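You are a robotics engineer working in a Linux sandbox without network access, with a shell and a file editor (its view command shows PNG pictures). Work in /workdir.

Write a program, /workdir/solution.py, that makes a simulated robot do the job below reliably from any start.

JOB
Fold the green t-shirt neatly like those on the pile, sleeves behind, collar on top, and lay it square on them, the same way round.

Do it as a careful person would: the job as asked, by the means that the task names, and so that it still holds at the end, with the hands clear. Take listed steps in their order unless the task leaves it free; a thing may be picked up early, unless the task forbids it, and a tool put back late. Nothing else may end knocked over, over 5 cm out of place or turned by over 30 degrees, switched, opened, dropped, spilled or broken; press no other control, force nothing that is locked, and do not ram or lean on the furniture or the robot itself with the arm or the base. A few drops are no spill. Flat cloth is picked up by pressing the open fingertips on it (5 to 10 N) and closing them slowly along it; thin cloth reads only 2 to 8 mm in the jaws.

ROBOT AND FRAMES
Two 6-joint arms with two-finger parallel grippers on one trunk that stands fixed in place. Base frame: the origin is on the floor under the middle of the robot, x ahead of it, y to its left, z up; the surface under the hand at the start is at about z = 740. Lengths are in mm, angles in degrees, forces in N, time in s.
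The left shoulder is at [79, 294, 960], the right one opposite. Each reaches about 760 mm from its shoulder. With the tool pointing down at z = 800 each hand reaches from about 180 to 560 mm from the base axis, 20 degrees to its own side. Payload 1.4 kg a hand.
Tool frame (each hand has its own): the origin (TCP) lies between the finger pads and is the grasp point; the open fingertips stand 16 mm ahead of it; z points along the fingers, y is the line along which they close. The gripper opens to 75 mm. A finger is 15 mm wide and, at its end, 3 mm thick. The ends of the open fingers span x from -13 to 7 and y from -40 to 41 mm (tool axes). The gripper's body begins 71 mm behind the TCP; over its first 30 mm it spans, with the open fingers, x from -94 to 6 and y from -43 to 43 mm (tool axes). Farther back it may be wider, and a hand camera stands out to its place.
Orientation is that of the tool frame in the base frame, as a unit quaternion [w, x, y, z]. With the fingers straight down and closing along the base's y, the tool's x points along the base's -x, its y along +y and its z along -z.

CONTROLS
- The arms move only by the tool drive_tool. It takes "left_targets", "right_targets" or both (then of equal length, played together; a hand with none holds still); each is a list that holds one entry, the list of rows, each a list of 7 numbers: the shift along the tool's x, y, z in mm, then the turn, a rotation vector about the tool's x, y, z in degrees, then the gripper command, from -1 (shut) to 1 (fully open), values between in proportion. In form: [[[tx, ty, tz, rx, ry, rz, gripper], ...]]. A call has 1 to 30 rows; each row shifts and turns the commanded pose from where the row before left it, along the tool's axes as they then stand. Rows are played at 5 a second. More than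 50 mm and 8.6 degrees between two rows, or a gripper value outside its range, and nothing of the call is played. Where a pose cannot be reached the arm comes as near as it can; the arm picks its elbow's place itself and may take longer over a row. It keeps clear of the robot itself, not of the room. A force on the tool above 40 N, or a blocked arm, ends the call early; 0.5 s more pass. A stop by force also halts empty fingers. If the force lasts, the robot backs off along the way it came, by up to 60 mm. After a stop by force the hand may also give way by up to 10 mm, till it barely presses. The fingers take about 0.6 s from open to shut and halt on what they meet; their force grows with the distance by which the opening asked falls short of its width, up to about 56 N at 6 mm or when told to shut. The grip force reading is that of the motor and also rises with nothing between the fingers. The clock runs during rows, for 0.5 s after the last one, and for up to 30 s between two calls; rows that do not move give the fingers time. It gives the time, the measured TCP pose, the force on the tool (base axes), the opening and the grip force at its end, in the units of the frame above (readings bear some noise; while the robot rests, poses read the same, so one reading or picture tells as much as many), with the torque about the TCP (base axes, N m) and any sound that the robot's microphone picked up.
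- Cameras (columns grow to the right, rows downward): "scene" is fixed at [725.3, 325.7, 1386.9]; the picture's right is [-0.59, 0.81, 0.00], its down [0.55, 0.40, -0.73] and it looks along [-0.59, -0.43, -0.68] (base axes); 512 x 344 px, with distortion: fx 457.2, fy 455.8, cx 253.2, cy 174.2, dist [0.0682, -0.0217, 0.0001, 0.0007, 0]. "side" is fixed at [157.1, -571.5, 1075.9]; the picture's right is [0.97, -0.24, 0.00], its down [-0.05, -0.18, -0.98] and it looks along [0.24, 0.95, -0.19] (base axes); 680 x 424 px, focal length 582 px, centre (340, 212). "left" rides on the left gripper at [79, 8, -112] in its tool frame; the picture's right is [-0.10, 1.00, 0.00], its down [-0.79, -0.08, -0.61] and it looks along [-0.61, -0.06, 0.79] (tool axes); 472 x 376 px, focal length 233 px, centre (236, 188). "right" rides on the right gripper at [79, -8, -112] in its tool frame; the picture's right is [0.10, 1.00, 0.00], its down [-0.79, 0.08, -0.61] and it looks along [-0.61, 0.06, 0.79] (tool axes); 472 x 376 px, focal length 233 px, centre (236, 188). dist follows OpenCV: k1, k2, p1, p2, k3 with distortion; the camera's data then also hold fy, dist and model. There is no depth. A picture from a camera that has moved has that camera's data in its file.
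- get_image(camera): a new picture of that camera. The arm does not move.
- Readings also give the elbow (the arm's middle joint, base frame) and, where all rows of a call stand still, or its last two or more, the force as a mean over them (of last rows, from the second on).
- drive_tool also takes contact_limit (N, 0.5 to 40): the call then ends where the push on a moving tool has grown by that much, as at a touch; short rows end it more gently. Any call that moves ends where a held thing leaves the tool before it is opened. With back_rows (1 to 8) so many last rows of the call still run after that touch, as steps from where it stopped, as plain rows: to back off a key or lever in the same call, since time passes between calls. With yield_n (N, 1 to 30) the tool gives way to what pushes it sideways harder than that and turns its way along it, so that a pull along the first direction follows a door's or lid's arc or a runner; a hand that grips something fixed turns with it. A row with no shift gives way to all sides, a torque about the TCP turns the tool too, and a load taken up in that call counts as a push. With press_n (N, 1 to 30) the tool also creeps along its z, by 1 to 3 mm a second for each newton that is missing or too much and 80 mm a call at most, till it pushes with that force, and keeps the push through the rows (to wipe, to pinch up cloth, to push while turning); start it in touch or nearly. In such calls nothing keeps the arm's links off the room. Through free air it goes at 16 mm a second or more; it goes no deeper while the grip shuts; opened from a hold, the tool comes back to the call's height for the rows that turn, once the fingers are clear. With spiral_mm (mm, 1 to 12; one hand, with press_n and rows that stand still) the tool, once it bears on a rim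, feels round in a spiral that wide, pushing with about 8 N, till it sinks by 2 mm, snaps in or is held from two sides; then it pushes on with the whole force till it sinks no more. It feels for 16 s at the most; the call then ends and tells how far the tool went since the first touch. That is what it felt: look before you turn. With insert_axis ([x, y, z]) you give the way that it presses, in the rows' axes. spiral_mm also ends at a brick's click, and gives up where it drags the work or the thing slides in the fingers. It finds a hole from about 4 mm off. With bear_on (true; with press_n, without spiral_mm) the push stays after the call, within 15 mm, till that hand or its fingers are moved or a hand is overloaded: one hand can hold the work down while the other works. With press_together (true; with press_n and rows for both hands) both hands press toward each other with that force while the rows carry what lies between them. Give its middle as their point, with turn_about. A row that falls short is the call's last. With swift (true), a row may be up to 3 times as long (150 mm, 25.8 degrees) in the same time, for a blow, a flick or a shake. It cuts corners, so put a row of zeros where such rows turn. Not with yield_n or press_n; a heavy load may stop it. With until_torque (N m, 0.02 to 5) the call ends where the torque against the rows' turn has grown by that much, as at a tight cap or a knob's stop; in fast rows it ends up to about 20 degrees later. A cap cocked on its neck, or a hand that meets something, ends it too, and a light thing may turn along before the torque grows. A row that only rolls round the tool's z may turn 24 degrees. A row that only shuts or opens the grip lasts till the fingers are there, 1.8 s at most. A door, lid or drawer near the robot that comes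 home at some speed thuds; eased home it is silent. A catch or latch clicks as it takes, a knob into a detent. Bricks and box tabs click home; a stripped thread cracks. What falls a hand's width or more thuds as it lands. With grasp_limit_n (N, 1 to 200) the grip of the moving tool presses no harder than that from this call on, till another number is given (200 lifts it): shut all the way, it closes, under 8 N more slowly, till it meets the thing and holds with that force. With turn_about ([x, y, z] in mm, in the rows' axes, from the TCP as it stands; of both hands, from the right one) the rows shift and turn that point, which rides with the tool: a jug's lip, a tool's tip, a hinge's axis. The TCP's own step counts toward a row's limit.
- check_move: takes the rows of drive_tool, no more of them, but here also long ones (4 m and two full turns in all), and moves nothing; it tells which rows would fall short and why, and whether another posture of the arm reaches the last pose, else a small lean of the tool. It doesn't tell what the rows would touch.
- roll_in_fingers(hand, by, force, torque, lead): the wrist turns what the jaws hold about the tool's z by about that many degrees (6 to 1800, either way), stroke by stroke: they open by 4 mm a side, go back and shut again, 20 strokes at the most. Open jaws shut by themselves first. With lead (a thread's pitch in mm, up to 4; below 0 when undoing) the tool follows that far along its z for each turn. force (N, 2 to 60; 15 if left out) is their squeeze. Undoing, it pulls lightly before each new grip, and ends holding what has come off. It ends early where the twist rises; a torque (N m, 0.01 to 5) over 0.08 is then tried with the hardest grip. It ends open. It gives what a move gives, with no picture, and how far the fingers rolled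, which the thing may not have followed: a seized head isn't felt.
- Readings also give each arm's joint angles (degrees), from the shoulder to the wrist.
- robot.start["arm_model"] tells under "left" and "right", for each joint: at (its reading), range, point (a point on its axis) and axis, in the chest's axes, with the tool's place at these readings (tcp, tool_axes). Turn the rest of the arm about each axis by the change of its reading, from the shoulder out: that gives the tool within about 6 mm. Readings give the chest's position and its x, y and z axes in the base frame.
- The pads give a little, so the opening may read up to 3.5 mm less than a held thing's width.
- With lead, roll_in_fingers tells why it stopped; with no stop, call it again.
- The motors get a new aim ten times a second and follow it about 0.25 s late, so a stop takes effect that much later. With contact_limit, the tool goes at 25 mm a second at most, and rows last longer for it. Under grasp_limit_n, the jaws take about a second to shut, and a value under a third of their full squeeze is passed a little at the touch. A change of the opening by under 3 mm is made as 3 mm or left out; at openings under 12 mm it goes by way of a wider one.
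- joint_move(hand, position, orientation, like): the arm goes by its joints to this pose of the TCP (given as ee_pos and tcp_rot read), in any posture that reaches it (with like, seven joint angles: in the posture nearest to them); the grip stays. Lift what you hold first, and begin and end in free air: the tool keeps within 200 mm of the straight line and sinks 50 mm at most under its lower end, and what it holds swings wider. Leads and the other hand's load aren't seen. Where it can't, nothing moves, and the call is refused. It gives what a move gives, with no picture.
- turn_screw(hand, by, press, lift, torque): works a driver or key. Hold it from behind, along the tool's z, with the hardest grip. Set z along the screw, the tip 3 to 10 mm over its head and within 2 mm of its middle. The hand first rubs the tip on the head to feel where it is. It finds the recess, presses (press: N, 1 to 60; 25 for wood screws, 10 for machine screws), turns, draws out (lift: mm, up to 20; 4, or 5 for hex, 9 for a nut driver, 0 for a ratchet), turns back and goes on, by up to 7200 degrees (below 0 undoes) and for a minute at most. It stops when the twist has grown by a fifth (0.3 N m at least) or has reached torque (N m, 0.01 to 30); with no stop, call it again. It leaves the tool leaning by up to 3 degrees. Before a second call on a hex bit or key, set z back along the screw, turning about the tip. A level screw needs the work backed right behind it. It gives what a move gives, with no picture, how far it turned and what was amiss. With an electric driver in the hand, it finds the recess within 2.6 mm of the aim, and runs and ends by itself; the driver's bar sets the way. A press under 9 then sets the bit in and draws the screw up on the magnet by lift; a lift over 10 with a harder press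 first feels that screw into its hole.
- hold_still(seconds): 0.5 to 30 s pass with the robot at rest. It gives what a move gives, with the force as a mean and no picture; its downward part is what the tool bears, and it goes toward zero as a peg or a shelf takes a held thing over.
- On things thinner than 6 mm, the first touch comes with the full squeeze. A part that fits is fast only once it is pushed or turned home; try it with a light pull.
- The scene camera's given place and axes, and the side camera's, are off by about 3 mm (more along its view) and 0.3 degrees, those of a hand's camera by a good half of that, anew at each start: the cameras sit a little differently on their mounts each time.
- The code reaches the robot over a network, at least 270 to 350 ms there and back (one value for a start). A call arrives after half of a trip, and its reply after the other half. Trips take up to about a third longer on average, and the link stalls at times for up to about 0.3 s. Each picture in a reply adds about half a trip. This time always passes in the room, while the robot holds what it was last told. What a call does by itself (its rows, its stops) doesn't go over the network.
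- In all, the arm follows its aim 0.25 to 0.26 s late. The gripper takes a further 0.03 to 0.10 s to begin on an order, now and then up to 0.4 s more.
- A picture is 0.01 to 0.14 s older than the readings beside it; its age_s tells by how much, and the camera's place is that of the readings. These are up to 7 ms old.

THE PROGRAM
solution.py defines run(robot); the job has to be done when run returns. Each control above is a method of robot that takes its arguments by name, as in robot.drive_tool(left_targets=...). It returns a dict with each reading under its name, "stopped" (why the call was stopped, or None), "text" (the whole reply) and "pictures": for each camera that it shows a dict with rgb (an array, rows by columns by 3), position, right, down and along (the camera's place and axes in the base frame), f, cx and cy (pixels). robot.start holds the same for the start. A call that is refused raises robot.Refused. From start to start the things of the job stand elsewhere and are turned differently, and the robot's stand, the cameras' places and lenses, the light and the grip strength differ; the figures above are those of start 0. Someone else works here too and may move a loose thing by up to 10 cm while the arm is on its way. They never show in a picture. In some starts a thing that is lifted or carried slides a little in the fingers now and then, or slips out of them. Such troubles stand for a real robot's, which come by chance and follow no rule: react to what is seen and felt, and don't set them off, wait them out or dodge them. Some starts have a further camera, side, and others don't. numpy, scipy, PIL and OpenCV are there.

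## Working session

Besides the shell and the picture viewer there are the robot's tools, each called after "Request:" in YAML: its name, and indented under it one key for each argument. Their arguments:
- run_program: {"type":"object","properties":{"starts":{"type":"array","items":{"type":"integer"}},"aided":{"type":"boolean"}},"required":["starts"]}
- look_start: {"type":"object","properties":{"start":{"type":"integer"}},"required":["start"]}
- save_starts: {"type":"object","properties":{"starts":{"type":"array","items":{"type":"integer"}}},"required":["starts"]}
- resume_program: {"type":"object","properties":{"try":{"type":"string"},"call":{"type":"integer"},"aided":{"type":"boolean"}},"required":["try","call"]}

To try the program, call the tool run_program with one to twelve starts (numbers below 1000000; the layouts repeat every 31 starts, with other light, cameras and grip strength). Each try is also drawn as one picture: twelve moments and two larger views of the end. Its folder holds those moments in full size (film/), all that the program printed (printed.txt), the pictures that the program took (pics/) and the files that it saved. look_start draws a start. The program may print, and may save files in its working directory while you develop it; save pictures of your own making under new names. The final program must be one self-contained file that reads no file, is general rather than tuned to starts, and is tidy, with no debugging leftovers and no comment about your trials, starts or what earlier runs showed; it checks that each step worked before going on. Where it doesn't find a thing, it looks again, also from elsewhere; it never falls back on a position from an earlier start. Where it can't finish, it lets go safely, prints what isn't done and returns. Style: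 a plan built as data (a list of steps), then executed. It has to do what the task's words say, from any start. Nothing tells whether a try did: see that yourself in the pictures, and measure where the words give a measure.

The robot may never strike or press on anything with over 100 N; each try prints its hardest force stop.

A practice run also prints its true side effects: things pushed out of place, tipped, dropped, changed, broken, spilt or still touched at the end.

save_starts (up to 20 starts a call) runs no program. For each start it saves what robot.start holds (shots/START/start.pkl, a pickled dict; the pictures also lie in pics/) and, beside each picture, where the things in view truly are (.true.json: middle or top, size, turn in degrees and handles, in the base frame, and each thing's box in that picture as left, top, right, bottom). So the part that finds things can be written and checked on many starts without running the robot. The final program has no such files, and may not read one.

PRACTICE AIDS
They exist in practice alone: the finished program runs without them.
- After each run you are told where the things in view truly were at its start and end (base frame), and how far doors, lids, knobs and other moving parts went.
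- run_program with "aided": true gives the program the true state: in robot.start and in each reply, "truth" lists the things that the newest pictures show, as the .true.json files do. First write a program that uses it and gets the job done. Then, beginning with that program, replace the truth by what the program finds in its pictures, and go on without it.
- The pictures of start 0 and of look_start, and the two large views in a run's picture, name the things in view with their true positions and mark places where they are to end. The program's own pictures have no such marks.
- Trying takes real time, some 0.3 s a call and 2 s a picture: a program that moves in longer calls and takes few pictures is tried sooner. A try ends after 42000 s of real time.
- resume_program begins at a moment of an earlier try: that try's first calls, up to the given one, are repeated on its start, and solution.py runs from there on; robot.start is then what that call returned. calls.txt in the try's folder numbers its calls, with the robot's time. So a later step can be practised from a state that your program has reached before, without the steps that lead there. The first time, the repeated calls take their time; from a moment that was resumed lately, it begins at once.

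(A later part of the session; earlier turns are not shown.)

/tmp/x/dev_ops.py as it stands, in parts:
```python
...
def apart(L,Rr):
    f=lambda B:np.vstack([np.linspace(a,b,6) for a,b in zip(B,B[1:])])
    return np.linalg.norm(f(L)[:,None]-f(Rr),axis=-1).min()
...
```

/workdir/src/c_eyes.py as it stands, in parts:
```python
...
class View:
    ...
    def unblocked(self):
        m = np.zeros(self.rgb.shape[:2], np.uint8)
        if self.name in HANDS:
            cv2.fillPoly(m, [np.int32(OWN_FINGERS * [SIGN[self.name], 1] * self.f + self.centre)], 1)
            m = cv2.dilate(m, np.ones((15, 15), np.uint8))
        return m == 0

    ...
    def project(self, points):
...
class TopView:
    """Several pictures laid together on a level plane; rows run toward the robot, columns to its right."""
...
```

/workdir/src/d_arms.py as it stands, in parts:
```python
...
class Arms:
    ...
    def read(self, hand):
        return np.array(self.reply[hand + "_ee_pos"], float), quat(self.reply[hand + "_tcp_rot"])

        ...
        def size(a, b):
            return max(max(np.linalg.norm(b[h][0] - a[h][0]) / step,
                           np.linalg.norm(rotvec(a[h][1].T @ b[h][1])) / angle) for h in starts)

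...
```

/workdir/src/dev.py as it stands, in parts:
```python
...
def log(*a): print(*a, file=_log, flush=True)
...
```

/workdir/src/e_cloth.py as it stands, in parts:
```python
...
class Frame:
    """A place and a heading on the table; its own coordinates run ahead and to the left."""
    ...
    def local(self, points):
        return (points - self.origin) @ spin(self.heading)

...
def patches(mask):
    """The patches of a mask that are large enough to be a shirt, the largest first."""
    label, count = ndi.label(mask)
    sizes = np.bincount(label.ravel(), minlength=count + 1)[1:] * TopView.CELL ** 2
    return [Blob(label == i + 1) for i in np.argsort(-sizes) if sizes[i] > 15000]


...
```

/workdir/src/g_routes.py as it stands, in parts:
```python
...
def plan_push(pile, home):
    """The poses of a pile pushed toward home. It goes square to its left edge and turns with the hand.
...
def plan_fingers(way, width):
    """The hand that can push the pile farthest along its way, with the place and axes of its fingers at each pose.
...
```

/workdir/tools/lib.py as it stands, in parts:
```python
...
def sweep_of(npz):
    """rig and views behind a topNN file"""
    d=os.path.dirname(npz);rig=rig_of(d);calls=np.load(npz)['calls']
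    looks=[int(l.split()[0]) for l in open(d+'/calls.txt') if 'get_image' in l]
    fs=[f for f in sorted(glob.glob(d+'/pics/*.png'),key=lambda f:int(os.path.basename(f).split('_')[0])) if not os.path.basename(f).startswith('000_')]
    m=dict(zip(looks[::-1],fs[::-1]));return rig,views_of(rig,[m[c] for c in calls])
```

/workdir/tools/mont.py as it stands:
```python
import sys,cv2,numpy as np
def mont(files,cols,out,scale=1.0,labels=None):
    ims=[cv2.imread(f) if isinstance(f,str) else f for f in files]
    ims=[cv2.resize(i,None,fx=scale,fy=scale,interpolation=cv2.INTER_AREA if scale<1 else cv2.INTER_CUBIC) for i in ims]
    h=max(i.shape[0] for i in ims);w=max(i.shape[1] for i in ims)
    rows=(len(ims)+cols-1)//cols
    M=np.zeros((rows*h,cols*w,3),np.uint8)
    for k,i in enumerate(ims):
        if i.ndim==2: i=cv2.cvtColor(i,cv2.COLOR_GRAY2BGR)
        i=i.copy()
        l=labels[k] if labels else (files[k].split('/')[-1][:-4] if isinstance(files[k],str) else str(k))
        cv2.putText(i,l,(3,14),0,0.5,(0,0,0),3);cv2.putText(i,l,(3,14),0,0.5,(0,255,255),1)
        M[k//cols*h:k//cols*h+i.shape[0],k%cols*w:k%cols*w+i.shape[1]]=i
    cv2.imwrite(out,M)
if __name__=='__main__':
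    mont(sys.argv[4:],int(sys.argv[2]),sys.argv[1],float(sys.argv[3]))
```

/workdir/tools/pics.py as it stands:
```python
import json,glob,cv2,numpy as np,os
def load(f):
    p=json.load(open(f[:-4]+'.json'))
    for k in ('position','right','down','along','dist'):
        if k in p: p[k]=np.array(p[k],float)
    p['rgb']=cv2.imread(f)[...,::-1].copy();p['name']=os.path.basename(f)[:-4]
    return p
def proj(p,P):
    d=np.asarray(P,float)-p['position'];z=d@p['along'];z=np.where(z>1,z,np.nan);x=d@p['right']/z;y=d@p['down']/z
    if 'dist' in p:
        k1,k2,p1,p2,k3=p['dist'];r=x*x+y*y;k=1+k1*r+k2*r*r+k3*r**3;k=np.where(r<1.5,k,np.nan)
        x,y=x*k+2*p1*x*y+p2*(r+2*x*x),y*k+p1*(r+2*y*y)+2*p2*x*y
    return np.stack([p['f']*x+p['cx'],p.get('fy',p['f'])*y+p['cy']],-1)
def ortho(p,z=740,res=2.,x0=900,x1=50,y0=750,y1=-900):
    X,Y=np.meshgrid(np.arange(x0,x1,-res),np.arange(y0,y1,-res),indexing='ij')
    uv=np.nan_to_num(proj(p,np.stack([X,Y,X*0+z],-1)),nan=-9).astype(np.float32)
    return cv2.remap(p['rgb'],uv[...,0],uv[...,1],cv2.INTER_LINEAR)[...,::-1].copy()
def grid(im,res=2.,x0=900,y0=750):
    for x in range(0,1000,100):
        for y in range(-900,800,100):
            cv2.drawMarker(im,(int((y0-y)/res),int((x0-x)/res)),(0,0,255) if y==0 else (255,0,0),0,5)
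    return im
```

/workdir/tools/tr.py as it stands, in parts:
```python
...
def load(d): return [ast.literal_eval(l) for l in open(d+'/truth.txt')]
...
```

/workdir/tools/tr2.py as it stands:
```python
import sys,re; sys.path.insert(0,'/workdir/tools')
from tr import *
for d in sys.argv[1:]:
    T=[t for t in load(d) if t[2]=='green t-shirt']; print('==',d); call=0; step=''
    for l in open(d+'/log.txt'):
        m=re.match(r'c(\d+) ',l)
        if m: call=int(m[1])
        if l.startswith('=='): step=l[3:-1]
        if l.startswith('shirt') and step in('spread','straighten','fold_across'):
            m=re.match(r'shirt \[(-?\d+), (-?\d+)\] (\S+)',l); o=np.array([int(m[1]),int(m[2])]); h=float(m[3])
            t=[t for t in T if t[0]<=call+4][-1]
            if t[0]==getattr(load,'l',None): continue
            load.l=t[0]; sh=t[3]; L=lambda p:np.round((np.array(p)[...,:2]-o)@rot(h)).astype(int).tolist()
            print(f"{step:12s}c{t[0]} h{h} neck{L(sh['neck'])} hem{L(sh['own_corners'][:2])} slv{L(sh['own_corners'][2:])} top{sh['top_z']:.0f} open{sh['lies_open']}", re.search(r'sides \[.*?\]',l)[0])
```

```bash
cd /workdir; python3 - <<'E'
import pickle,numpy as np
L=pickle.load(open('layouts.pkl','rb'))
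k=list(L)[0]; print(type(L[k]), L[k].keys() if isinstance(L[k],dict) else '')
for k in sorted(L):
    v=L[k]; print(k,{a:(np.round(b).astype(int).tolist() if np.size(b)<8 else '..') for a,b in v.items()})
E
```

```text
<class 'dict'> dict_keys(['table', 'pile', 'heap'])
0 {'table': [193, 888, -708, 589], 'pile': [493, -439, 6], 'heap': '..'}
1 {'table': [191, 887, -751, 551], 'pile': [410, -487, 2], 'heap': '..'}
2 {'table': [187, 881, -701, 591], 'pile': [441, -371, -8], 'heap': '..'}
3 {'table': [175, 871, -754, 542], 'pile': [420, -440, 13], 'heap': '..'}
4 {'table': [143, 831, -790, 502], 'pile': [433, -474, 9], 'heap': '..'}
5 {'table': [135, 830, -696, 600], 'pile': [467, -442, -11], 'heap': '..'}
6 {'table': [138, 834, -801, 502], 'pile': [438, -549, -8], 'heap': '..'}
7 {'table': [141, 834, -797, 500], 'pile': [470, -484, 7], 'heap': '..'}
8 {'table': [134, 825, -793, 508], 'pile': [457, -507, 15], 'heap': '..'}
9 {'table': [192, 886, -754, 543], 'pile': [465, -433, 14], 'heap': '..'}
10 {'table': [133, 832, -800, 500], 'pile': [484, -494, -8], 'heap': '..'}
11 {'table': [239, 934, -849, 450], 'pile': [461, -612, 1], 'heap': '..'}
12 {'table': [140, 834, -746, 546], 'pile': [485, -416, -18], 'heap': '..'}
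13 {'table': [136, 835, -702, 596], 'pile': [485, -453, 14], 'heap': '..'}
14 {'table': [137, 834, -696, 605], 'pile': [396, -424, -18], 'heap': '..'}
15 {'table': [128, 832, -706, 598], 'pile': [454, -407, 11], 'heap': '..'}
16 {'table': [141, 837, -848, 446], 'pile': [439, -606, 19], 'heap': '..'}
17 {'table': [195, 891, -752, 542], 'pile': [532, -421, 9], 'heap': '..'}
18 {'table': [232, 927, -698, 603], 'pile': [512, -459, 4], 'heap': '..'}
19 {'table': [146, 842, -645, 649], 'pile': [373, -344, -179], 'heap': '..'}
20 {'table': [139, 835, -750, 549], 'pile': [446, -497, -4], 'heap': '..'}
21 {'table': [147, 838, -803, 496], 'pile': [461, -454, -5], 'heap': '..'}
22 {'table': [144, 838, -793, 505], 'pile': [427, -459, -11], 'heap': '..'}
23 {'table': [196, 895, -738, 559], 'pile': [547, -419, 10], 'heap': '..'}
24 {'table': [135, 832, -649, 641], 'pile': [425, -394, -17], 'heap': '..'}
25 {'table': [192, 886, -751, 544], 'pile': [447, -454, 6], 'heap': '..'}
26 {'table': [191, 884, -860, 442], 'pile': [447, -633, 0], 'heap': '..'}
27 {'table': [241, 932, -690, 606], 'pile': [508, -446, -12], 'heap': '..'}
28 {'table': [139, 832, -844, 455], 'pile': [416, -592, -2], 'heap': '..'}
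29 {'table': [142, 836, -751, 544], 'pile': [426, -433, -12], 'heap': '..'}
30 {'table': [200, 892, -756, 543], 'pile': [461, -547, -3], 'heap': '..'}
```

```bash
cd /workdir/tools; cat lib.py; cat > /tmp/p1.py <<'E'
import sys; sys.path.insert(0,'/workdir/tools')
from lib import *
import re,ast,tr
for s in (541,543,546,550,551,553,554):
    d=f'/workdir/runs/036_start{s}'; S=pickle.load(open(d+'/step8.pkl','rb')); hm=S['job']['home'][1]; home=Frame(hm['origin'],hm['heading'])
    txt=open(d+'/log.txt').read().split('== return_pile')[1].split('see_home')[0]
    P=[(Frame((int(m[1]),int(m[2])),int(m[3])),int(m[4])) for m in re.finditer(r'pile \[(-?\d+), (-?\d+)\] (-?\d+) L\d+ W(\d+)',txt)]
    print('==',s,'home',np.round(home.origin),round(home.heading))
    for (p,W),(n,_) in zip(P,P[1:]):
        way=plan_push(p,home)[0]; far=np.linalg.norm(way[-1].origin-p.origin)
        if far<14: break
        hand,st=plan_fingers(way[:9] if far>230 else way,W)
        if len(st)<2: print('  no hand', p.origin,p.heading); break
        k=len(st)-1
        print('  ',p.origin,p.heading,'->plan',np.round(way[k].origin),round(way[k].heading),'got',n.origin,n.heading,hand,'lean',round(np.degrees(np.arccos(-st[0][1][2,2]))),'e',[round(way[i].local(st[i][0])[0]) for i in (0,k//2,k)],'tip',np.round(st[k][0]),'tip in got',np.round(n.local(st[k][0])))
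E
python3 /tmp/p1.py
```

```text
import sys,glob,pickle,json,os,time
sys.path.insert(0,'/workdir/tools')
from pics import load
from mont import mont
for _f in sorted(glob.glob('/workdir/src/[a-z]_*.py')): exec(compile(open(_f).read(),_f,'exec'))
np.set_printoptions(precision=2,suppress=True,linewidth=200)
def start_of(n): return pickle.load(open(f'/workdir/shots/{n%31}/start.pkl','rb'))
def views_of(rig,fs): return [rig.view(f[:-4].split('_')[-1],load(f)) for f in fs]
def rig_of(d):
    rig=Rig.__new__(Rig);n=d.rstrip('/').split('start')[1]
    rig.__dict__.update(pickle.load(open((glob.glob(d+'/rig.pkl') or sorted(glob.glob(f'/workdir/runs/*_start{n}/rig.pkl')))[-1],'rb')));return rig
def sweep_of(npz):
    """rig and views behind a topNN file"""
    d=os.path.dirname(npz);rig=rig_of(d);calls=np.load(npz)['calls']
    looks=[int(l.split()[0]) for l in open(d+'/calls.txt') if 'get_image' in l]
    fs=[f for f in sorted(glob.glob(d+'/pics/*.png'),key=lambda f:int(os.path.basename(f).split('_')[0])) if not os.path.basename(f).startswith('000_')]
    m=dict(zip(looks[::-1],fs[::-1]));return rig,views_of(rig,[m[c] for c in calls])
== 541 home [ 396. -425.] -19
   [ 454. -214.] -5.0 ->plan [ 445. -268.] -13 got [ 450. -241.] -9.0 left lean 46 e [25, 23, 13] tip [ 493. -118.] tip in got [ 23. 129.]
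   [ 450. -241.] -9.0 ->plan [ 436. -303.] -16 got [ 443. -278.] -12.0 left lean 46 e [-4, -10, -18] tip [ 461. -149.] tip in got [ -9. 130.]
   [ 443. -278.] -12.0 ->plan [ 396. -425.] -18 got [ 394. -382.] -15.0 right lean 10 e [-3, -29, -56] tip [ 391. -260.] tip in got [-34. 117.]
   [ 394. -382.] -15.0 ->plan [ 384. -422.] -17 got [ 390. -396.] -16.0 right lean 22 e [-36, 14, 63] tip [ 490. -289.] tip in got [ 67. 130.]
   [ 390. -396.] -16.0 ->plan [ 382. -421.] -18 got [ 388. -401.] -15.0 right lean 22 e [21, 21, 21] tip [ 452. -278.] tip in got [ 29. 136.]
== 543 home [ 439. -606.] 19
   [ 449. -209.] -8.0 ->plan [ 424. -374.] -7 got [ 433. -337.] -3.0 left lean 46 e [7, 0, -13] tip [ 430. -213.] tip in got [ -9. 123.]
== 546 home [ 376. -345.] 1
   [ 423. -168.] -9.0 ->plan [ 383. -347.] -3 got [ 332. -326.] 2.0 left lean 46 e [46, -9, -64] tip [ 327. -188.] tip in got [ -0. 138.]
   [ 332. -326.] 2.0 ->plan [ 333. -347.] 4 got [ 331. -326.] 2.0 right lean 22 e [-26, -26, -26] tip [ 296. -195.] tip in got [-30. 132.]
   [ 331. -326.] 2.0 ->plan [ 332. -347.] 4 got [ 332. -326.] 2.0 right lean 22 e [-26, -26, -26] tip [ 296. -195.] tip in got [-32. 132.]
   [ 332. -326.] 2.0 ->plan [ 333. -347.] 4 got [ 332. -326.] 2.0 right lean 22 e [-26, -26, -26] tip [ 296. -195.] tip in got [-31. 132.]
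   [ 332. -326.] 2.0 ->plan [ 333. -347.] 4 got [ 332. -326.] 2.0 right lean 22 e [-26, -26, -26] tip [ 296. -195.] tip in got [-31. 132.]
== 550 home [ 548. -417.] 10
   [ 532. -184.] -14.0 ->plan [ 532. -340.] 9 got [ 551. -315.] 7.0 left lean 46 e [-63, -41, -19] tip [ 487. -180.] tip in got [-47. 142.]
   [ 551. -315.] 7.0 ->plan [ 556. -416.] 7 got [ 550. -370.] 20.0 right lean 10 e [-10, -70, -110] tip [ 427. -266.] tip in got [-80. 140.]
   [ 550. -370.] 20.0 ->plan [ 562. -413.] 10 got [ 555. -384.] 11.0 right lean 10 e [42, 42, 42] tip [ 574. -241.] tip in got [ 46. 137.]
   [ 555. -384.] 11.0 ->plan [ 560. -415.] 11 got [ 555. -385.] 12.0 right lean 22 e [25, -40, -105] tip [ 425. -271.] tip in got [-104.  138.]
   [ 555. -385.] 12.0 ->plan [ 561. -414.] 10 got [ 555. -385.] 12.0 right lean 22 e [19, 19, 19] tip [ 550. -247.] tip in got [ 24. 136.]
== 551 home [ 427. -394.] -17
   [ 464. -183.] -9.0 ->plan [ 448. -289.] -9 got [ 465. -262.] -8.0 left lean 46 e [-9, 0, 10] tip [ 483. -136.] tip in got [  0. 127.]
   [ 465. -262.] -8.0 ->plan [ 428. -394.] -18 got [ 433. -359.] -1.0 left lean 46 e [-20, -50, -79] tip [ 401. -221.] tip in got [-35. 137.]
   [ 433. -359.] -1.0 ->plan [ 430. -394.] -9 got [ 431. -375.] -7.0 right lean 10 e [63, 63, 63] tip [ 517. -248.] tip in got [ 70. 137.]
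   [ 431. -375.] -7.0 ->plan [ 428. -394.] -11 got [ 431. -378.] -8.0 right lean 10 e [58, 58, 58] tip [ 515. -250.] tip in got [ 66. 139.]
   [ 431. -378.] -8.0 ->plan [ 428. -394.] -12 got [ 430. -380.] -10.0 right lean 10 e [69, 69, 69] tip [ 528. -254.] tip in got [ 75. 142.]
== 553 home [ 442. -632.] -1
   [ 520. -181.] -11.0 ->plan [ 504. -256.] -13 got [ 518. -221.] -9.0 left lean 46 e [-33, -34, -36] tip [504. -90.] tip in got [-34. 127.]
   [ 518. -221.] -9.0 ->plan [ 512. -255.] -11 got [ 518. -221.] -9.0 left lean 46 e [-26, -26, -28] tip [515. -93.] tip in got [-23. 126.]
== 554 home [ 507. -445.] -12
   [ 504. -191.] -11.0 ->plan [ 509. -339.] 6 got [ 545. -315.] 5.0 left lean 46 e [-72, -39, 13] tip [ 503. -177.] tip in got [-30. 141.]
  no hand [ 545. -315.] 5.0
```

```bash
cd /workdir; ls runs/036_start5*/snap*side* | cut -d/ -f2 | sort | uniq -c; python3 - <<'E'
import sys; sys.path.insert(0,'tools')
from mont import mont
import glob,cv2,tr
fs=[];lb=[]
for s in (541,543,546,550,551,553,554):
    T=tr.load(f'runs/036_start{s}'); lo=[t[3] for t in T if t[2].endswith('37')][0]; hi=[t[3] for t in T if t[2].endswith('38')][0]
    print(s,'start lo-hi',((tr.np.array(lo['centre'])-hi['centre'])[:2]@tr.rot(hi['yaw']+90)).round(),lo['yaw']-hi['yaw'])
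    S=sorted(glob.glob(f'runs/036_start{s}/snap*fold_sides_side.png'))
    for f in S: fs.append(cv2.imread(f)[20:424,120:640]); lb.append(f'{s} '+f.split('snap')[1][:3])
mont(fs[:12],3,'v/m.png',1.0,lb)
E
```

```text
      6 036_start541
      6 036_start543
      6 036_start546
      6 036_start550
      6 036_start551
      6 036_start553
      6 036_start554
541 start lo-hi [-0. 11.] -3.0
543 start lo-hi [-1.  1.] -3.0
546 start lo-hi [5. 5.] -2.0
550 start lo-hi [ 4. 12.] -2.0
551 start lo-hi [ 0. 10.] -2.0
553 start lo-hi [5. 3.] -2.0
554 start lo-hi [3. 7.] -3.0
```

View /workdir/v/m.png

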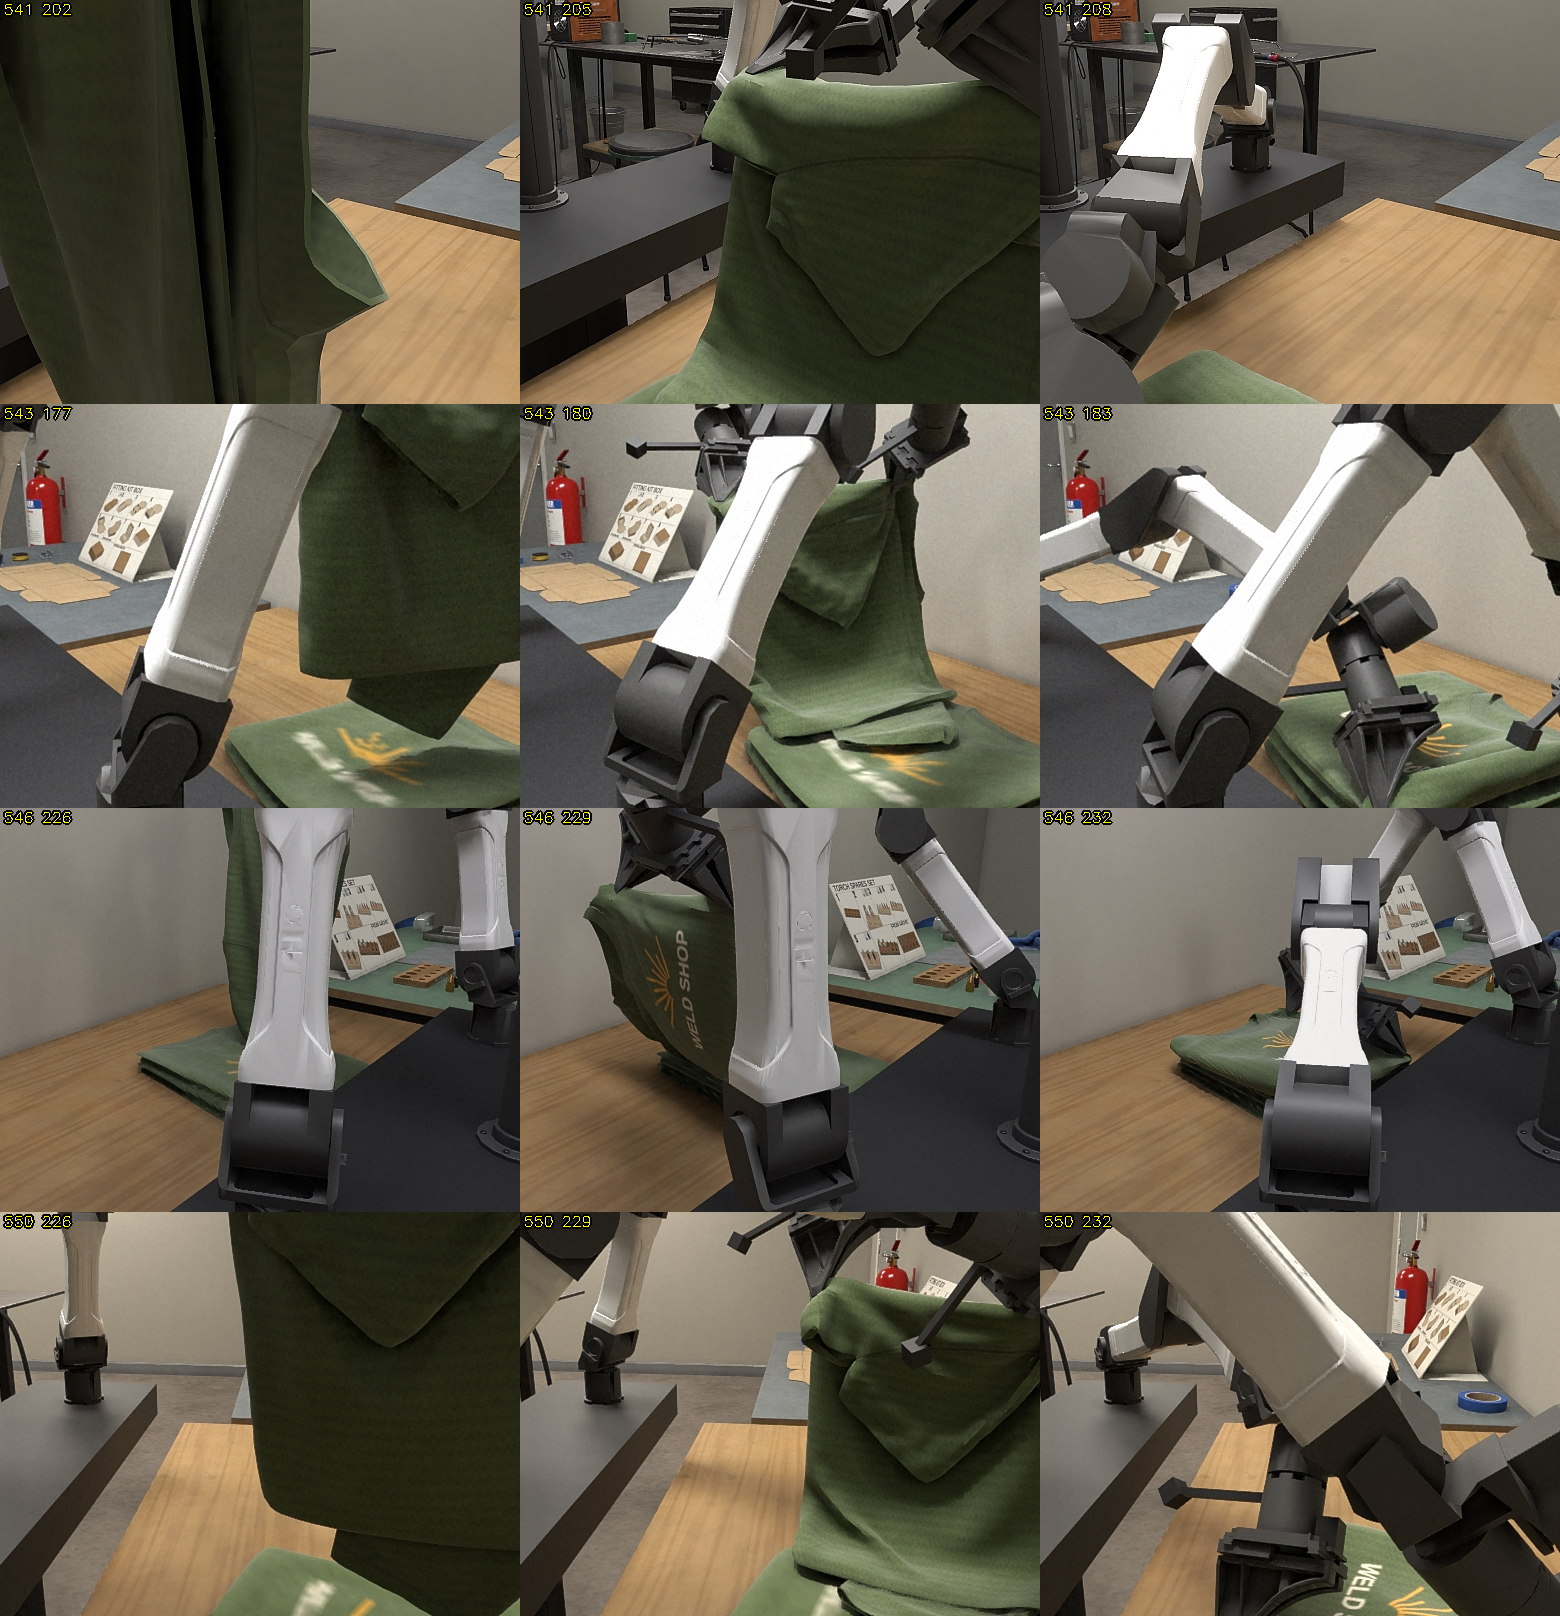

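```bash
cd /workdir/tools; cat > close.py <<'E'
# close.py out cols step nviews runs... : best raw pictures of the stack from the last sweep of a step
import sys; sys.path.insert(0,'/workdir/tools')
from lib import *
import re
out,cols,step,n=sys.argv[1],int(sys.argv[2]),sys.argv[3],int(sys.argv[4]); ims=[];lb=[]
for d in sys.argv[5:]:
    f=sorted(glob.glob(f'{d}/top*_{step}.npz'))[-1]; rig,V=sweep_of(f)
    c=TopView(V,rig.table,800).cloth; b=patches(c)[0]; P=np.c_[b.rim[::8],np.full(len(b.rim[::8]),800.)]; P0=np.c_[b.points[::50],np.full(len(b.points[::50]),800.)]
    def score(v):
        uv=v.project(P0); m=cv2.remap(np.uint8(v.unblocked()),np.float32(uv[None]),None,cv2.INTER_NEAREST); return m.mean()
    for v in sorted(V,key=score)[::-1][:n]:
        uv=v.project(P); lo=np.clip(uv.min(0)-20,0,None).astype(int); hi=(uv.max(0)+25).astype(int)
        im=v.rgb[lo[1]:hi[1],lo[0]:hi[0],::-1]; k=480/max(im.shape[:2]); im=cv2.resize(im,None,fx=k,fy=k,interpolation=cv2.INTER_CUBIC)
        ims.append(np.uint8(255*(im/255.)**.8)); lb.append(d.split('start')[1]+' '+v.name)
mont(ims,cols,out,1.0,lb)
E
python3 close.py ../v/m.png 4 fold_sides 2 ../runs/036_start{541,543,546,550,551,553}
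```

```text
(no output)
```

View /workdir/v/m.png

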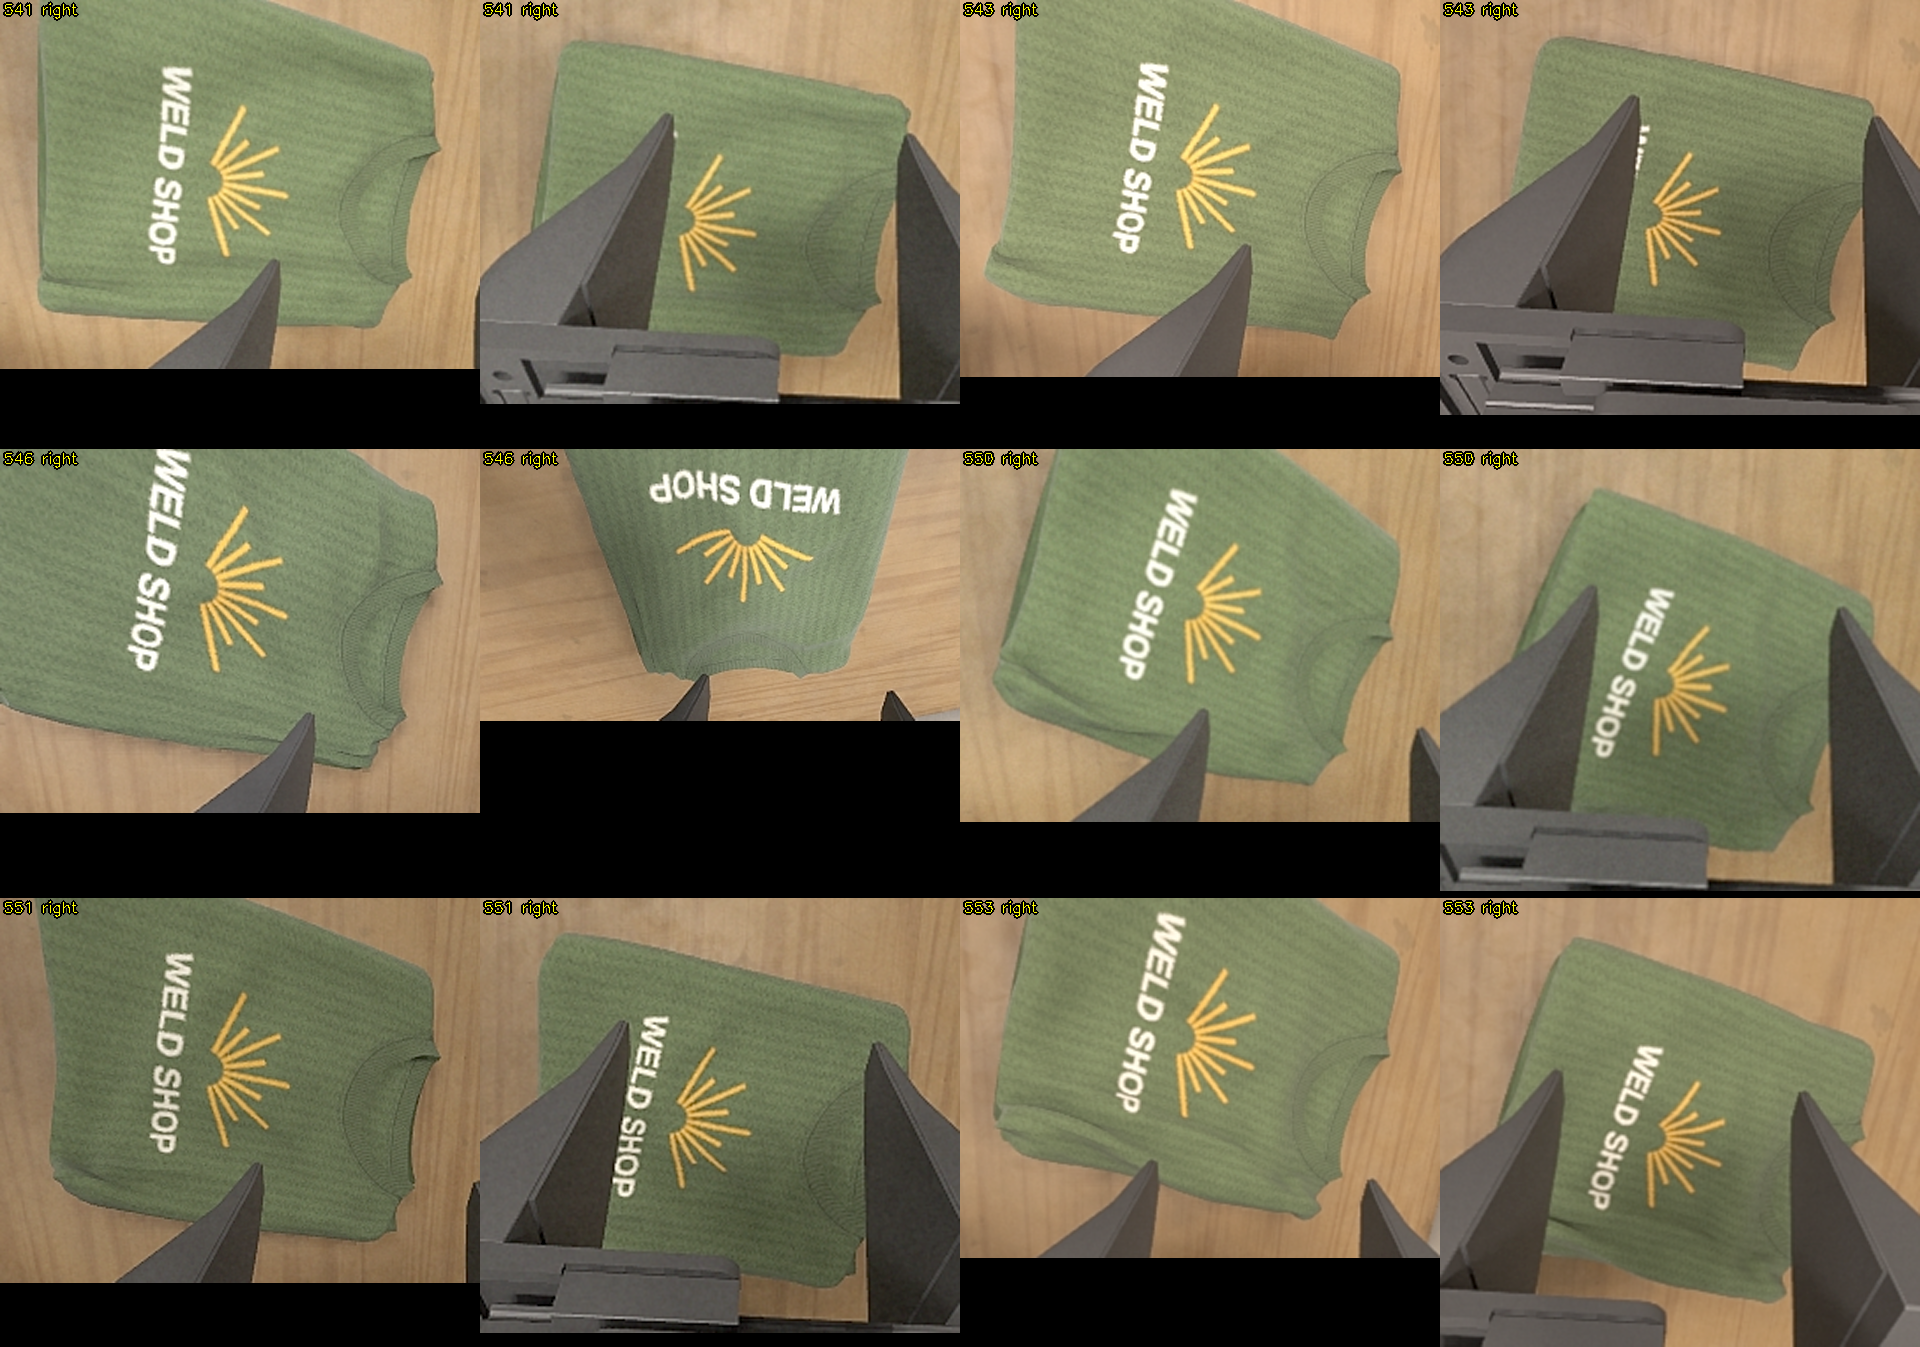

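```bash
cd /workdir
for s in 541 543 546 550 551 553 554; do echo "== $s"; sed -n '/== fold_sides/,/== return/p' runs/036_start$s/log.txt | grep -m1 "^pile"; sed -n '/== fold_sides/,/== return/p' runs/036_start$s/log.txt | grep -A3 "# span" | cut -c1-150; done
```

```text
== 541
pile [442, -219] -8 L346 W275 neck2 fill0.98
# span 286
c201 289s r80 n21      | l [284, -210, 1261] l78 e[10, 1, -12] F[0, 0, -3] g5.1 | r [517, -344, 1271] l79 e[-4, 7, -3] F[-9, 5, -10] g6.9
c204 294s r52 n13      | l [318, 27, 1076] l56 e[6, -2, -7] F[8, -2, 3] g5.1 | r [569, -28, 1084] l52 e[-7, -1, 0] F[1, 0, 2] g6.8
c207 299s r76 n13      | l [275, -307, 819] l50 e[8, -3, 13] F[-7, 14, 3] g5.1 | r [536, -347, 815] l40 e[3, 6, 8] F[-1, 1, 3] g6.8
== 543
pile [443, -218] -10 L346 W275 neck2 fill0.97
# span 286
c176 262s r88 n19      | l [286, -200, 1262] l78 e[12, 3, -13] F[6, -5, 6] g4.3 | r [520, -337, 1269] l84 e[-1, 8, -4] F[0, 0, 2] g7.4
c179 267s r59 n14      | l [327, 33, 1078] l57 e[4, -2, -8] F[9, -2, 3] g4.3 | r [585, -41, 1088] l55 e[-2, -4, 2] F[1, 0, 2] g7.2
c182 272s r69 n13      | l [268, -295, 820] l51 e[4, 1, 13] F[-7, 12, 3] g4.3 | r [532, -353, 816] l33 e[3, 6, 6] F[0, 1, 2] g7.2
== 546
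pile [423, -175] -11 L349 W275 neck2 fill0.97
# span 295
c225 324s r56 n18      | l [252, -154, 1269] l70 e[6, 4, -6] F[4, -5, 7] g2.5 | r [500, -289, 1274] l74 e[-6, 9, -1] F[-5, 3, -7] g4.2
c228 330s r55 n14      | l [305, 78, 1083] l39 e[5, -1, -5] F[6, -1, 3] g2.5 | r [571, 7, 1082] l52 e[-4, 0, -3] F[-6, -3, -3] g4.0
c231 335s r76 n13      | l [247, -253, 816] l36 e[7, -2, 8] F[-8, 14, 3] g2.5 | r [512, -313, 813] l40 e[1, 5, 5] F[0, 2, 3] g4.0
== 550
pile [518, -190] -17 L344 W270 neck0 fill0.97
# span 285
c225 334s r77 n21      | l [352, -153, 1266] l77 e[13, 7, -13] F[1, 5, -7] g3.6 | r [588, -284, 1273] l85 e[-5, 14, -4] F[6, -1, 7] g4.8
c228 339s r46 n11      | l [422, 75, 1087] l42 e[4, 1, -6] F[6, -2, 4] g3.6 | r [670, -27, 1074] l72 e[-8, -1, -11] F[-17, -5, -6] g4.8
c231 344s r74 n13      | l [334, -245, 826] l41 e[8, 2, 13] F[-6, 11, 2] g3.6 | r [585, -333, 820] l40 e[2, 7, 7] F[1, 1, 2] g4.8
== 551
pile [469, -188] -9 L348 W275 neck1 fill0.97
# span 297
c201 291s r68 n18      | l [312, -168, 1267] l77 e[10, 9, -8] F[3, -2, 3] g5.0 | r [555, -305, 1274] l81 e[-6, 14, 0] F[-7, 4, -5] g5.9
c204 296s r49 n14      | l [353, 63, 1080] l46 e[6, 1, -7] F[6, -2, 3] g5.0 | r [620, -5, 1078] l62 e[-3, -1, -6] F[-14, -6, -7] g5.9
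c207 301s r78 n13      | l [300, -270, 821] l41 e[4, 0, 12] F[0, 2, 1] g5.0 | r [571, -324, 813] l40 e[-1, 6, 4] F[-1, 1, 1] g5.9
== 553
pile [507, -189] -12 L347 W275 neck0 fill0.98
# span 291
c200 288s r68 n17      | l [344, -164, 1259] l73 e[15, 7, -14] F[-2, 8, -12] g3.2 | r [582, -291, 1259] l81 e[-2, 13, -11] F[-1, 2, 0] g7.0
c203 292s r46 n11      | l [392, 67, 1077] l47 e[5, -1, -8] F[8, -2, 2] g3.2 | r [650, -9, 1070] l66 e[-4, 0, -10] F[-12, -6, -5] g7.0
c206 297s r57 n13      | l [334, -256, 815] l50 e[11, 4, 11] F[-8, 12, 3] g3.2 | r [591, -323, 814] l40 e[2, 8, 8] F[4, 1, 1] g7.0
== 554
pile [501, -193] -12 L345 W274 neck3 fill0.98
# span 290
c200 283s r68 n18      | l [334, -171, 1263] l77 e[9, 5, -12] F[-3, 9, -10] g6.0 | r [584, -307, 1264] l85 e[1, 7, -9] F[1, 1, 1] g6.5
c203 287s r43 n12      | l [383, 63, 1082] l49 e[2, 0, -5] F[9, -3, 4] g5.7 | r [647, -17, 1074] l66 e[-6, -1, -9] F[-2, -1, -1] g6.5
c206 292s r63 n13      | l [324, -267, 821] l41 e[8, 0, 12] F[-5, 10, 2] g5.7 | r [588, -330, 817] l41 e[2, 8, 8] F[3, 1, 1] g6.5
```

```bash
cd /workdir; cat tools/ulay.py; cat tools/dry.py
```

```text
"""2-D heavy elastica with friction: where does the U-lay's fold end up?"""
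import numpy as np,cv2,sys
N=33
def sim(paths,cases,speed=200.):
    P=[(p,c) for p in paths for c in cases];M=len(P)
    c=np.array([k[1][0] for k in P])[:,None];mu=np.array([k[1][1] for k in P])[:,None];L=np.array([k[1][2] for k in P])[:,None];ds=L/(N-1)
    T=[];W=[]
    for p,_ in P:
        p=np.array(p,float);t=np.r_[0,np.cumsum(np.linalg.norm(np.diff(p,axis=0),axis=1))]/speed;T.append(t+.2);W.append(p[:,0]+1j*p[:,1])
    dt=3e-4;ts=np.arange(0,max(t[-1] for t in T)+.6,dt);H=np.array([np.interp(ts,t,w.real)+1j*np.interp(ts,t,w.imag) for t,w in zip(T,W)])
    x=H[:,:1]-1j*ds*np.arange(N);v=np.zeros_like(x);anchor=x.real.copy();g=9810.;snaps=[]
    ks=381*g/(.015*12*12);kb=c**3*g/ds**3;kc=1.5e6
    for i in range(len(ts)):
        e=np.diff(x,axis=1);l=np.abs(e);u=e/l;f=(ks*(l-ds)+150*(np.diff(v,axis=1)*u.conj()).real)*u
        a=np.full_like(x,-1j*g);a[:,:-1]+=f;a[:,1:]-=f
        th=np.angle(u[:,1:]/u[:,:-1]);m=kb*np.where(np.abs(th)<.25,th,np.sign(th)*(.25+.25*(np.abs(th)-.25)))
        n=1j*u*ds/l;a[:,:-2]-=m*n[:,:-1];a[:,1:-1]+=m*(n[:,:-1]+n[:,1:]);a[:,2:]-=m*n[:,1:]
        floor=-39*np.clip((np.abs(x.real)-150)/30,0,1);pen=np.clip(floor-x.imag,0,None);Nf=np.clip(kc*pen-300*v.imag*(pen>0),0,None)
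        ft=np.clip(-kc*.3*(x.real-anchor),-mu*Nf,mu*Nf);anchor=x.real+ft/(kc*.3);a+=ft+1j*Nf
        v+=dt*(a-5*v);x+=dt*v;x[:,0]=H[:,i];v[:,0]=0
        if i%1500==0 or i==len(ts)-1: snaps.append(x.copy())
    return np.array(snaps).reshape(-1,len(paths),len(cases),N)
if __name__=='__main__':
    back=[(51,213),(-15,113),(-38,66),(-108,33),(-141,15)]
    paths=[[(70,497),(95,412),(131,292)]+back,
           [(-55,497),(20,412),(131,292)]+back,
           [(-30,450),(40,400),(150,345),(185,300),(160,255),(60,190),(-40,90),(-108,33),(-141,15)],
           [(-30,450),(40,400),(170,345),(215,300),(170,250),(60,180),(-40,90),(-108,33),(-141,15)],
           [(-30,450),(30,400),(170,345),(245,290),(170,240),(60,170),(-40,85),(-108,33),(-141,15)],
           [(-30,450),(30,400),(170,345),(260,250),(290,180),(170,170),(60,130),(-40,75),(-108,33),(-141,15)]]
    cases=[(20,.8,381),(20,.4,381),(35,.8,381),(55,.8,381),(55,.4,381),(80,.8,381),(35,.8,405),(35,.8,345)]
    S=sim(paths,cases);im=np.full((len(paths)*170,len(cases)*190,3),255,np.uint8)
    for i in range(len(paths)):
        print(i,[(round(S[-1,i,j].real.max()),round(S[-1,i,j,-1].real)) for j in range(len(cases))])
        for j in range(len(cases)):
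            o=lambda z:np.int32(np.c_[j*190+70+z.real*.36,i*170+155-z.imag*.33])
            cv2.polylines(im,[o(np.array([-138,138+0j]))],False,(0,160,0),2)
            for k,s in enumerate(S[:,i,j]): cv2.polylines(im,[o(s)],False,(0,0,255) if k==len(S)-1 else (150,150,150),1,cv2.LINE_AA)
    cv2.imwrite('/workdir/v/a.png',im)
"""dry.py layout... : runs the dev build of solution.py against a fake robot and a fake world"""
import sys,os,pickle,time,numpy as np,cv2,io,contextlib
from scipy.spatial.transform import Rotation as Rot
src=open('/workdir/solution.py').read();LAY=pickle.load(open('/workdir/layouts.pkl','rb'));S=pickle.load(open('/workdir/shapes.pkl','rb'))
HALF=np.array([(0,0),(130,0),(200,-50),(300,-40),(300,0),(350,150),(368,166),(338,200),(338,280),(368,314),(350,330),(300,460),(0,470)],float)
BODY=lambda w:np.array([(-410,-232),(20,-235),(10,-290),(110,-320),(220,-240),(262,-74),(235,0),(200,w),(-400,w)],float)
LAY[19]['pile'][:]=[373,-344,1]
for n in map(int,sys.argv[1:]) if sys.argv[1:] else sorted(LAY):
    d=f'/tmp/dry/x_start{n}';os.makedirs(d,exist_ok=True);os.chdir(d);open('log.txt','w')
    G={'__name__':'sol'};exec(compile(src,'solution.py','exec'),G);L=LAY[n%31];spin=G['spin'];step=G['STEP']
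    st=pickle.load(open(f'/workdir/shots/{n%31}/start.pkl','rb'));W=dict(shirt=L['heap'].copy(),pile=L['pile'].copy(),awake=0)
    class Fake:
        class Refused(Exception): pass
        start=dict(st);clock=0
        pose={h:(np.array(st[h+'_ee_pos'],float),G['quat'](st[h+'_tcp_rot'])) for h in G['HANDS']};gap={'left':75,'right':75}
        def reply(s,text=''):
            r=dict(s.start,clock=s.clock,stopped=None,text=text)
            for h,(p,R) in s.pose.items():
                q=Rot.from_matrix(R).as_quat();r[h+'_ee_pos']=list(p);r[h+'_tcp_rot']=[q[3],*q[:3]];r[h+'_finger_gap']=s.gap[h]
            return r
        def drive_tool(s,**k):
            m=3 if k.get('swift') else 1;was=dict(s.pose)
            for h in G['HANDS']:
                if h+'_targets' not in k: continue
                rows=k[h+'_targets'][0];assert 1<=len(rows)<=30
                for r in rows:
                    assert np.linalg.norm(r[:3])<=50*m and np.linalg.norm(r[3:6])<=8.6*m and -1<=r[6]<=1,r
                    p,R=s.pose[h];s.pose[h]=(p+R@r[:3],R@Rot.from_rotvec(r[3:6],degrees=True).as_matrix());s.gap[h]=max(6,37.5*(1+r[6]))
            s.clock+=.2*len(rows)+.8
            if min(s.gap.values())<10: W['awake']+=.2*len(rows)+.8
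            (p0,R0),(p1,R1)=was['right'],s.pose['right'];t0,t1=p0+16*R0[:,2],p1+16*R1[:,2]
            if step[0] in('fetch_pile','make_room') and max(t0[2],t1[2])<765: W['pile']+=[*(t1-t0)[:2],(G['yaw_of'](R1)-G['yaw_of'](R0))*.72];W['pile'][:2]-=(22*G['unit']((t1-t0)[:2])-[14,0])*(np.linalg.norm((t1-t0)[:2])>30)
            if step[0]=='return_pile' and max(t0[2],t1[2])<748: pass
            for h in [h for h in G['HANDS'] if step[0]=='return_pile' and h+'_targets' in k]:
                p,R=was[h]
                for r in k[h+'_targets'][0]:
                    p,R=p+R@r[:3],R@Rot.from_rotvec(r[3:6],degrees=True).as_matrix();t=p+16*R[:,2]
                    if t[2]>750: continue
                    for s_ in list((1,-1))*30:
                        P=G['Frame'](W['pile'][:2],W['pile'][2]);a,l=P.local(t[:2]+s_*37*R[:2,1]);pen=min(150-l,2)
                        if pen>0: d=pen/(1+a*a/16000);W['pile']=np.r_[P.at(0,-d),P.heading-np.degrees(d*a/16000)]
            return s.reply()
        def hold_still(s,seconds): s.clock+=seconds;return s.reply()
        def get_image(s,camera): return dict(stopped=None,text='',clock=s.clock,pictures={camera:st['pictures'][camera]})
    def top(self,views,table,z=743):
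        c=W['pile'];self.cloth=G['footprint'](c[:2]+S['pile']@spin(c[2]).T)
        if W['shirt'] is not None: self.cloth|=G['footprint'](W['shirt'])
        self.seen=np.ones_like(self.cloth);self.print=G['footprint'](G['Frame'](c[:2] if 'text' not in W else W['text'].at(52),0).box(50,100))
    G['TopView'].__init__=top
    G['Rig'].fit=lambda self,V:(self.x.__setitem__(slice(0,4),L['table']),.9)[1]
    G['read_lettering']=lambda v,sign,z:W['text'] if hasattr(v,'call') and W.get('hov')==v.call-1 or step[0] in('spread',) else None
    hov=G['Hands'].hover
    def hovered(s,*a,**k): hov(s,*a,**k);W['hov']=G['_calls'][0]
    G['Hands'].hover=hovered
    H=G['Hands'];span,tips,release,haul=H.span,H.tips,H.release,H.haul
    H.span=lambda s:min(span(s),{'spread':556,'fold_across':412}.get(step[0],285))
    H.tips=lambda s,h:np.maximum(tips(s,h),[-1e9,-1e9,779 if step[0] in('fetch_pile','make_room') else 0])
    def hauled(s,tracks,*aa):
        a={h:s.tips(h)[:2] for h in tracks};haul(s,tracks,*aa)
        if step[0]=='draw_heap_near':
            sh=s.tips('right')[:2]-a['right'];ax=ax0=G['heading'](W['shirt'].mean(0)-a['right'])
            for _ in range(8): ax-=np.degrees(G['compass'](ax+90)@sh/8/350)
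            W['shirt']=a['right']+sh+(W['shirt']-a['right'])@spin(ax-ax0).T
    def released(s,*hands,**k):
        m=(s.at('left')[0]+s.at('right')[0])[:2]/2;r=s.at('right')[0][:2];hd=G['heading'](m-r)-90;release(s,*hands,**k);W['awake']+=5
        F=G['Frame']
        if step[0]=='spread': W['text']=F(m+[-166,-93],-93.5);W['shirt']=W['text'].origin+BODY(200)@spin(-93.5).T
        if step[0]=='straighten': W['text']=F((r[0]+208,W['text'].origin[1]),-90);W['shirt']=W['text'].origin+BODY(238)@spin(-90).T
        if step[0]=='fold_across': W['shirt']=r+(HALF-[18,20])@spin(hd).T;W['text']=F(F(r,hd).at(77,220),hd)
        if step[0]=='fold_sides': W['shirt']=None;W['text']=F(F(W['pile'][:2],W['pile'][2]).at(-85),W['pile'][2])
    H.haul,H.release=hauled,released
    t=time.time();f=Fake();o=io.StringIO()
    with contextlib.redirect_stdout(o): G['run'](f)
    flags=[];cur=''
    import re
    for l in open('log.txt'):
        if l.startswith('=='): cur=l[3:-1]
        flags+=['%s:%s %s'%(cur,l.split()[0],m) for m in re.findall(r'(?:NEAR|SLACK|LOWX|DIP) -?\d+',l)]
    flags=[x for x in flags if 'DIP 877' not in x and 'SLACK -1' != x[-8:]]
    print(n,'sim',round(f.clock),'awake',round(W['awake']),'cpu',round(time.time()-t),flags,re.sub(r'(span|A|stack) [^;]*;','',o.getvalue()).strip()[-330:],flush=True)
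```

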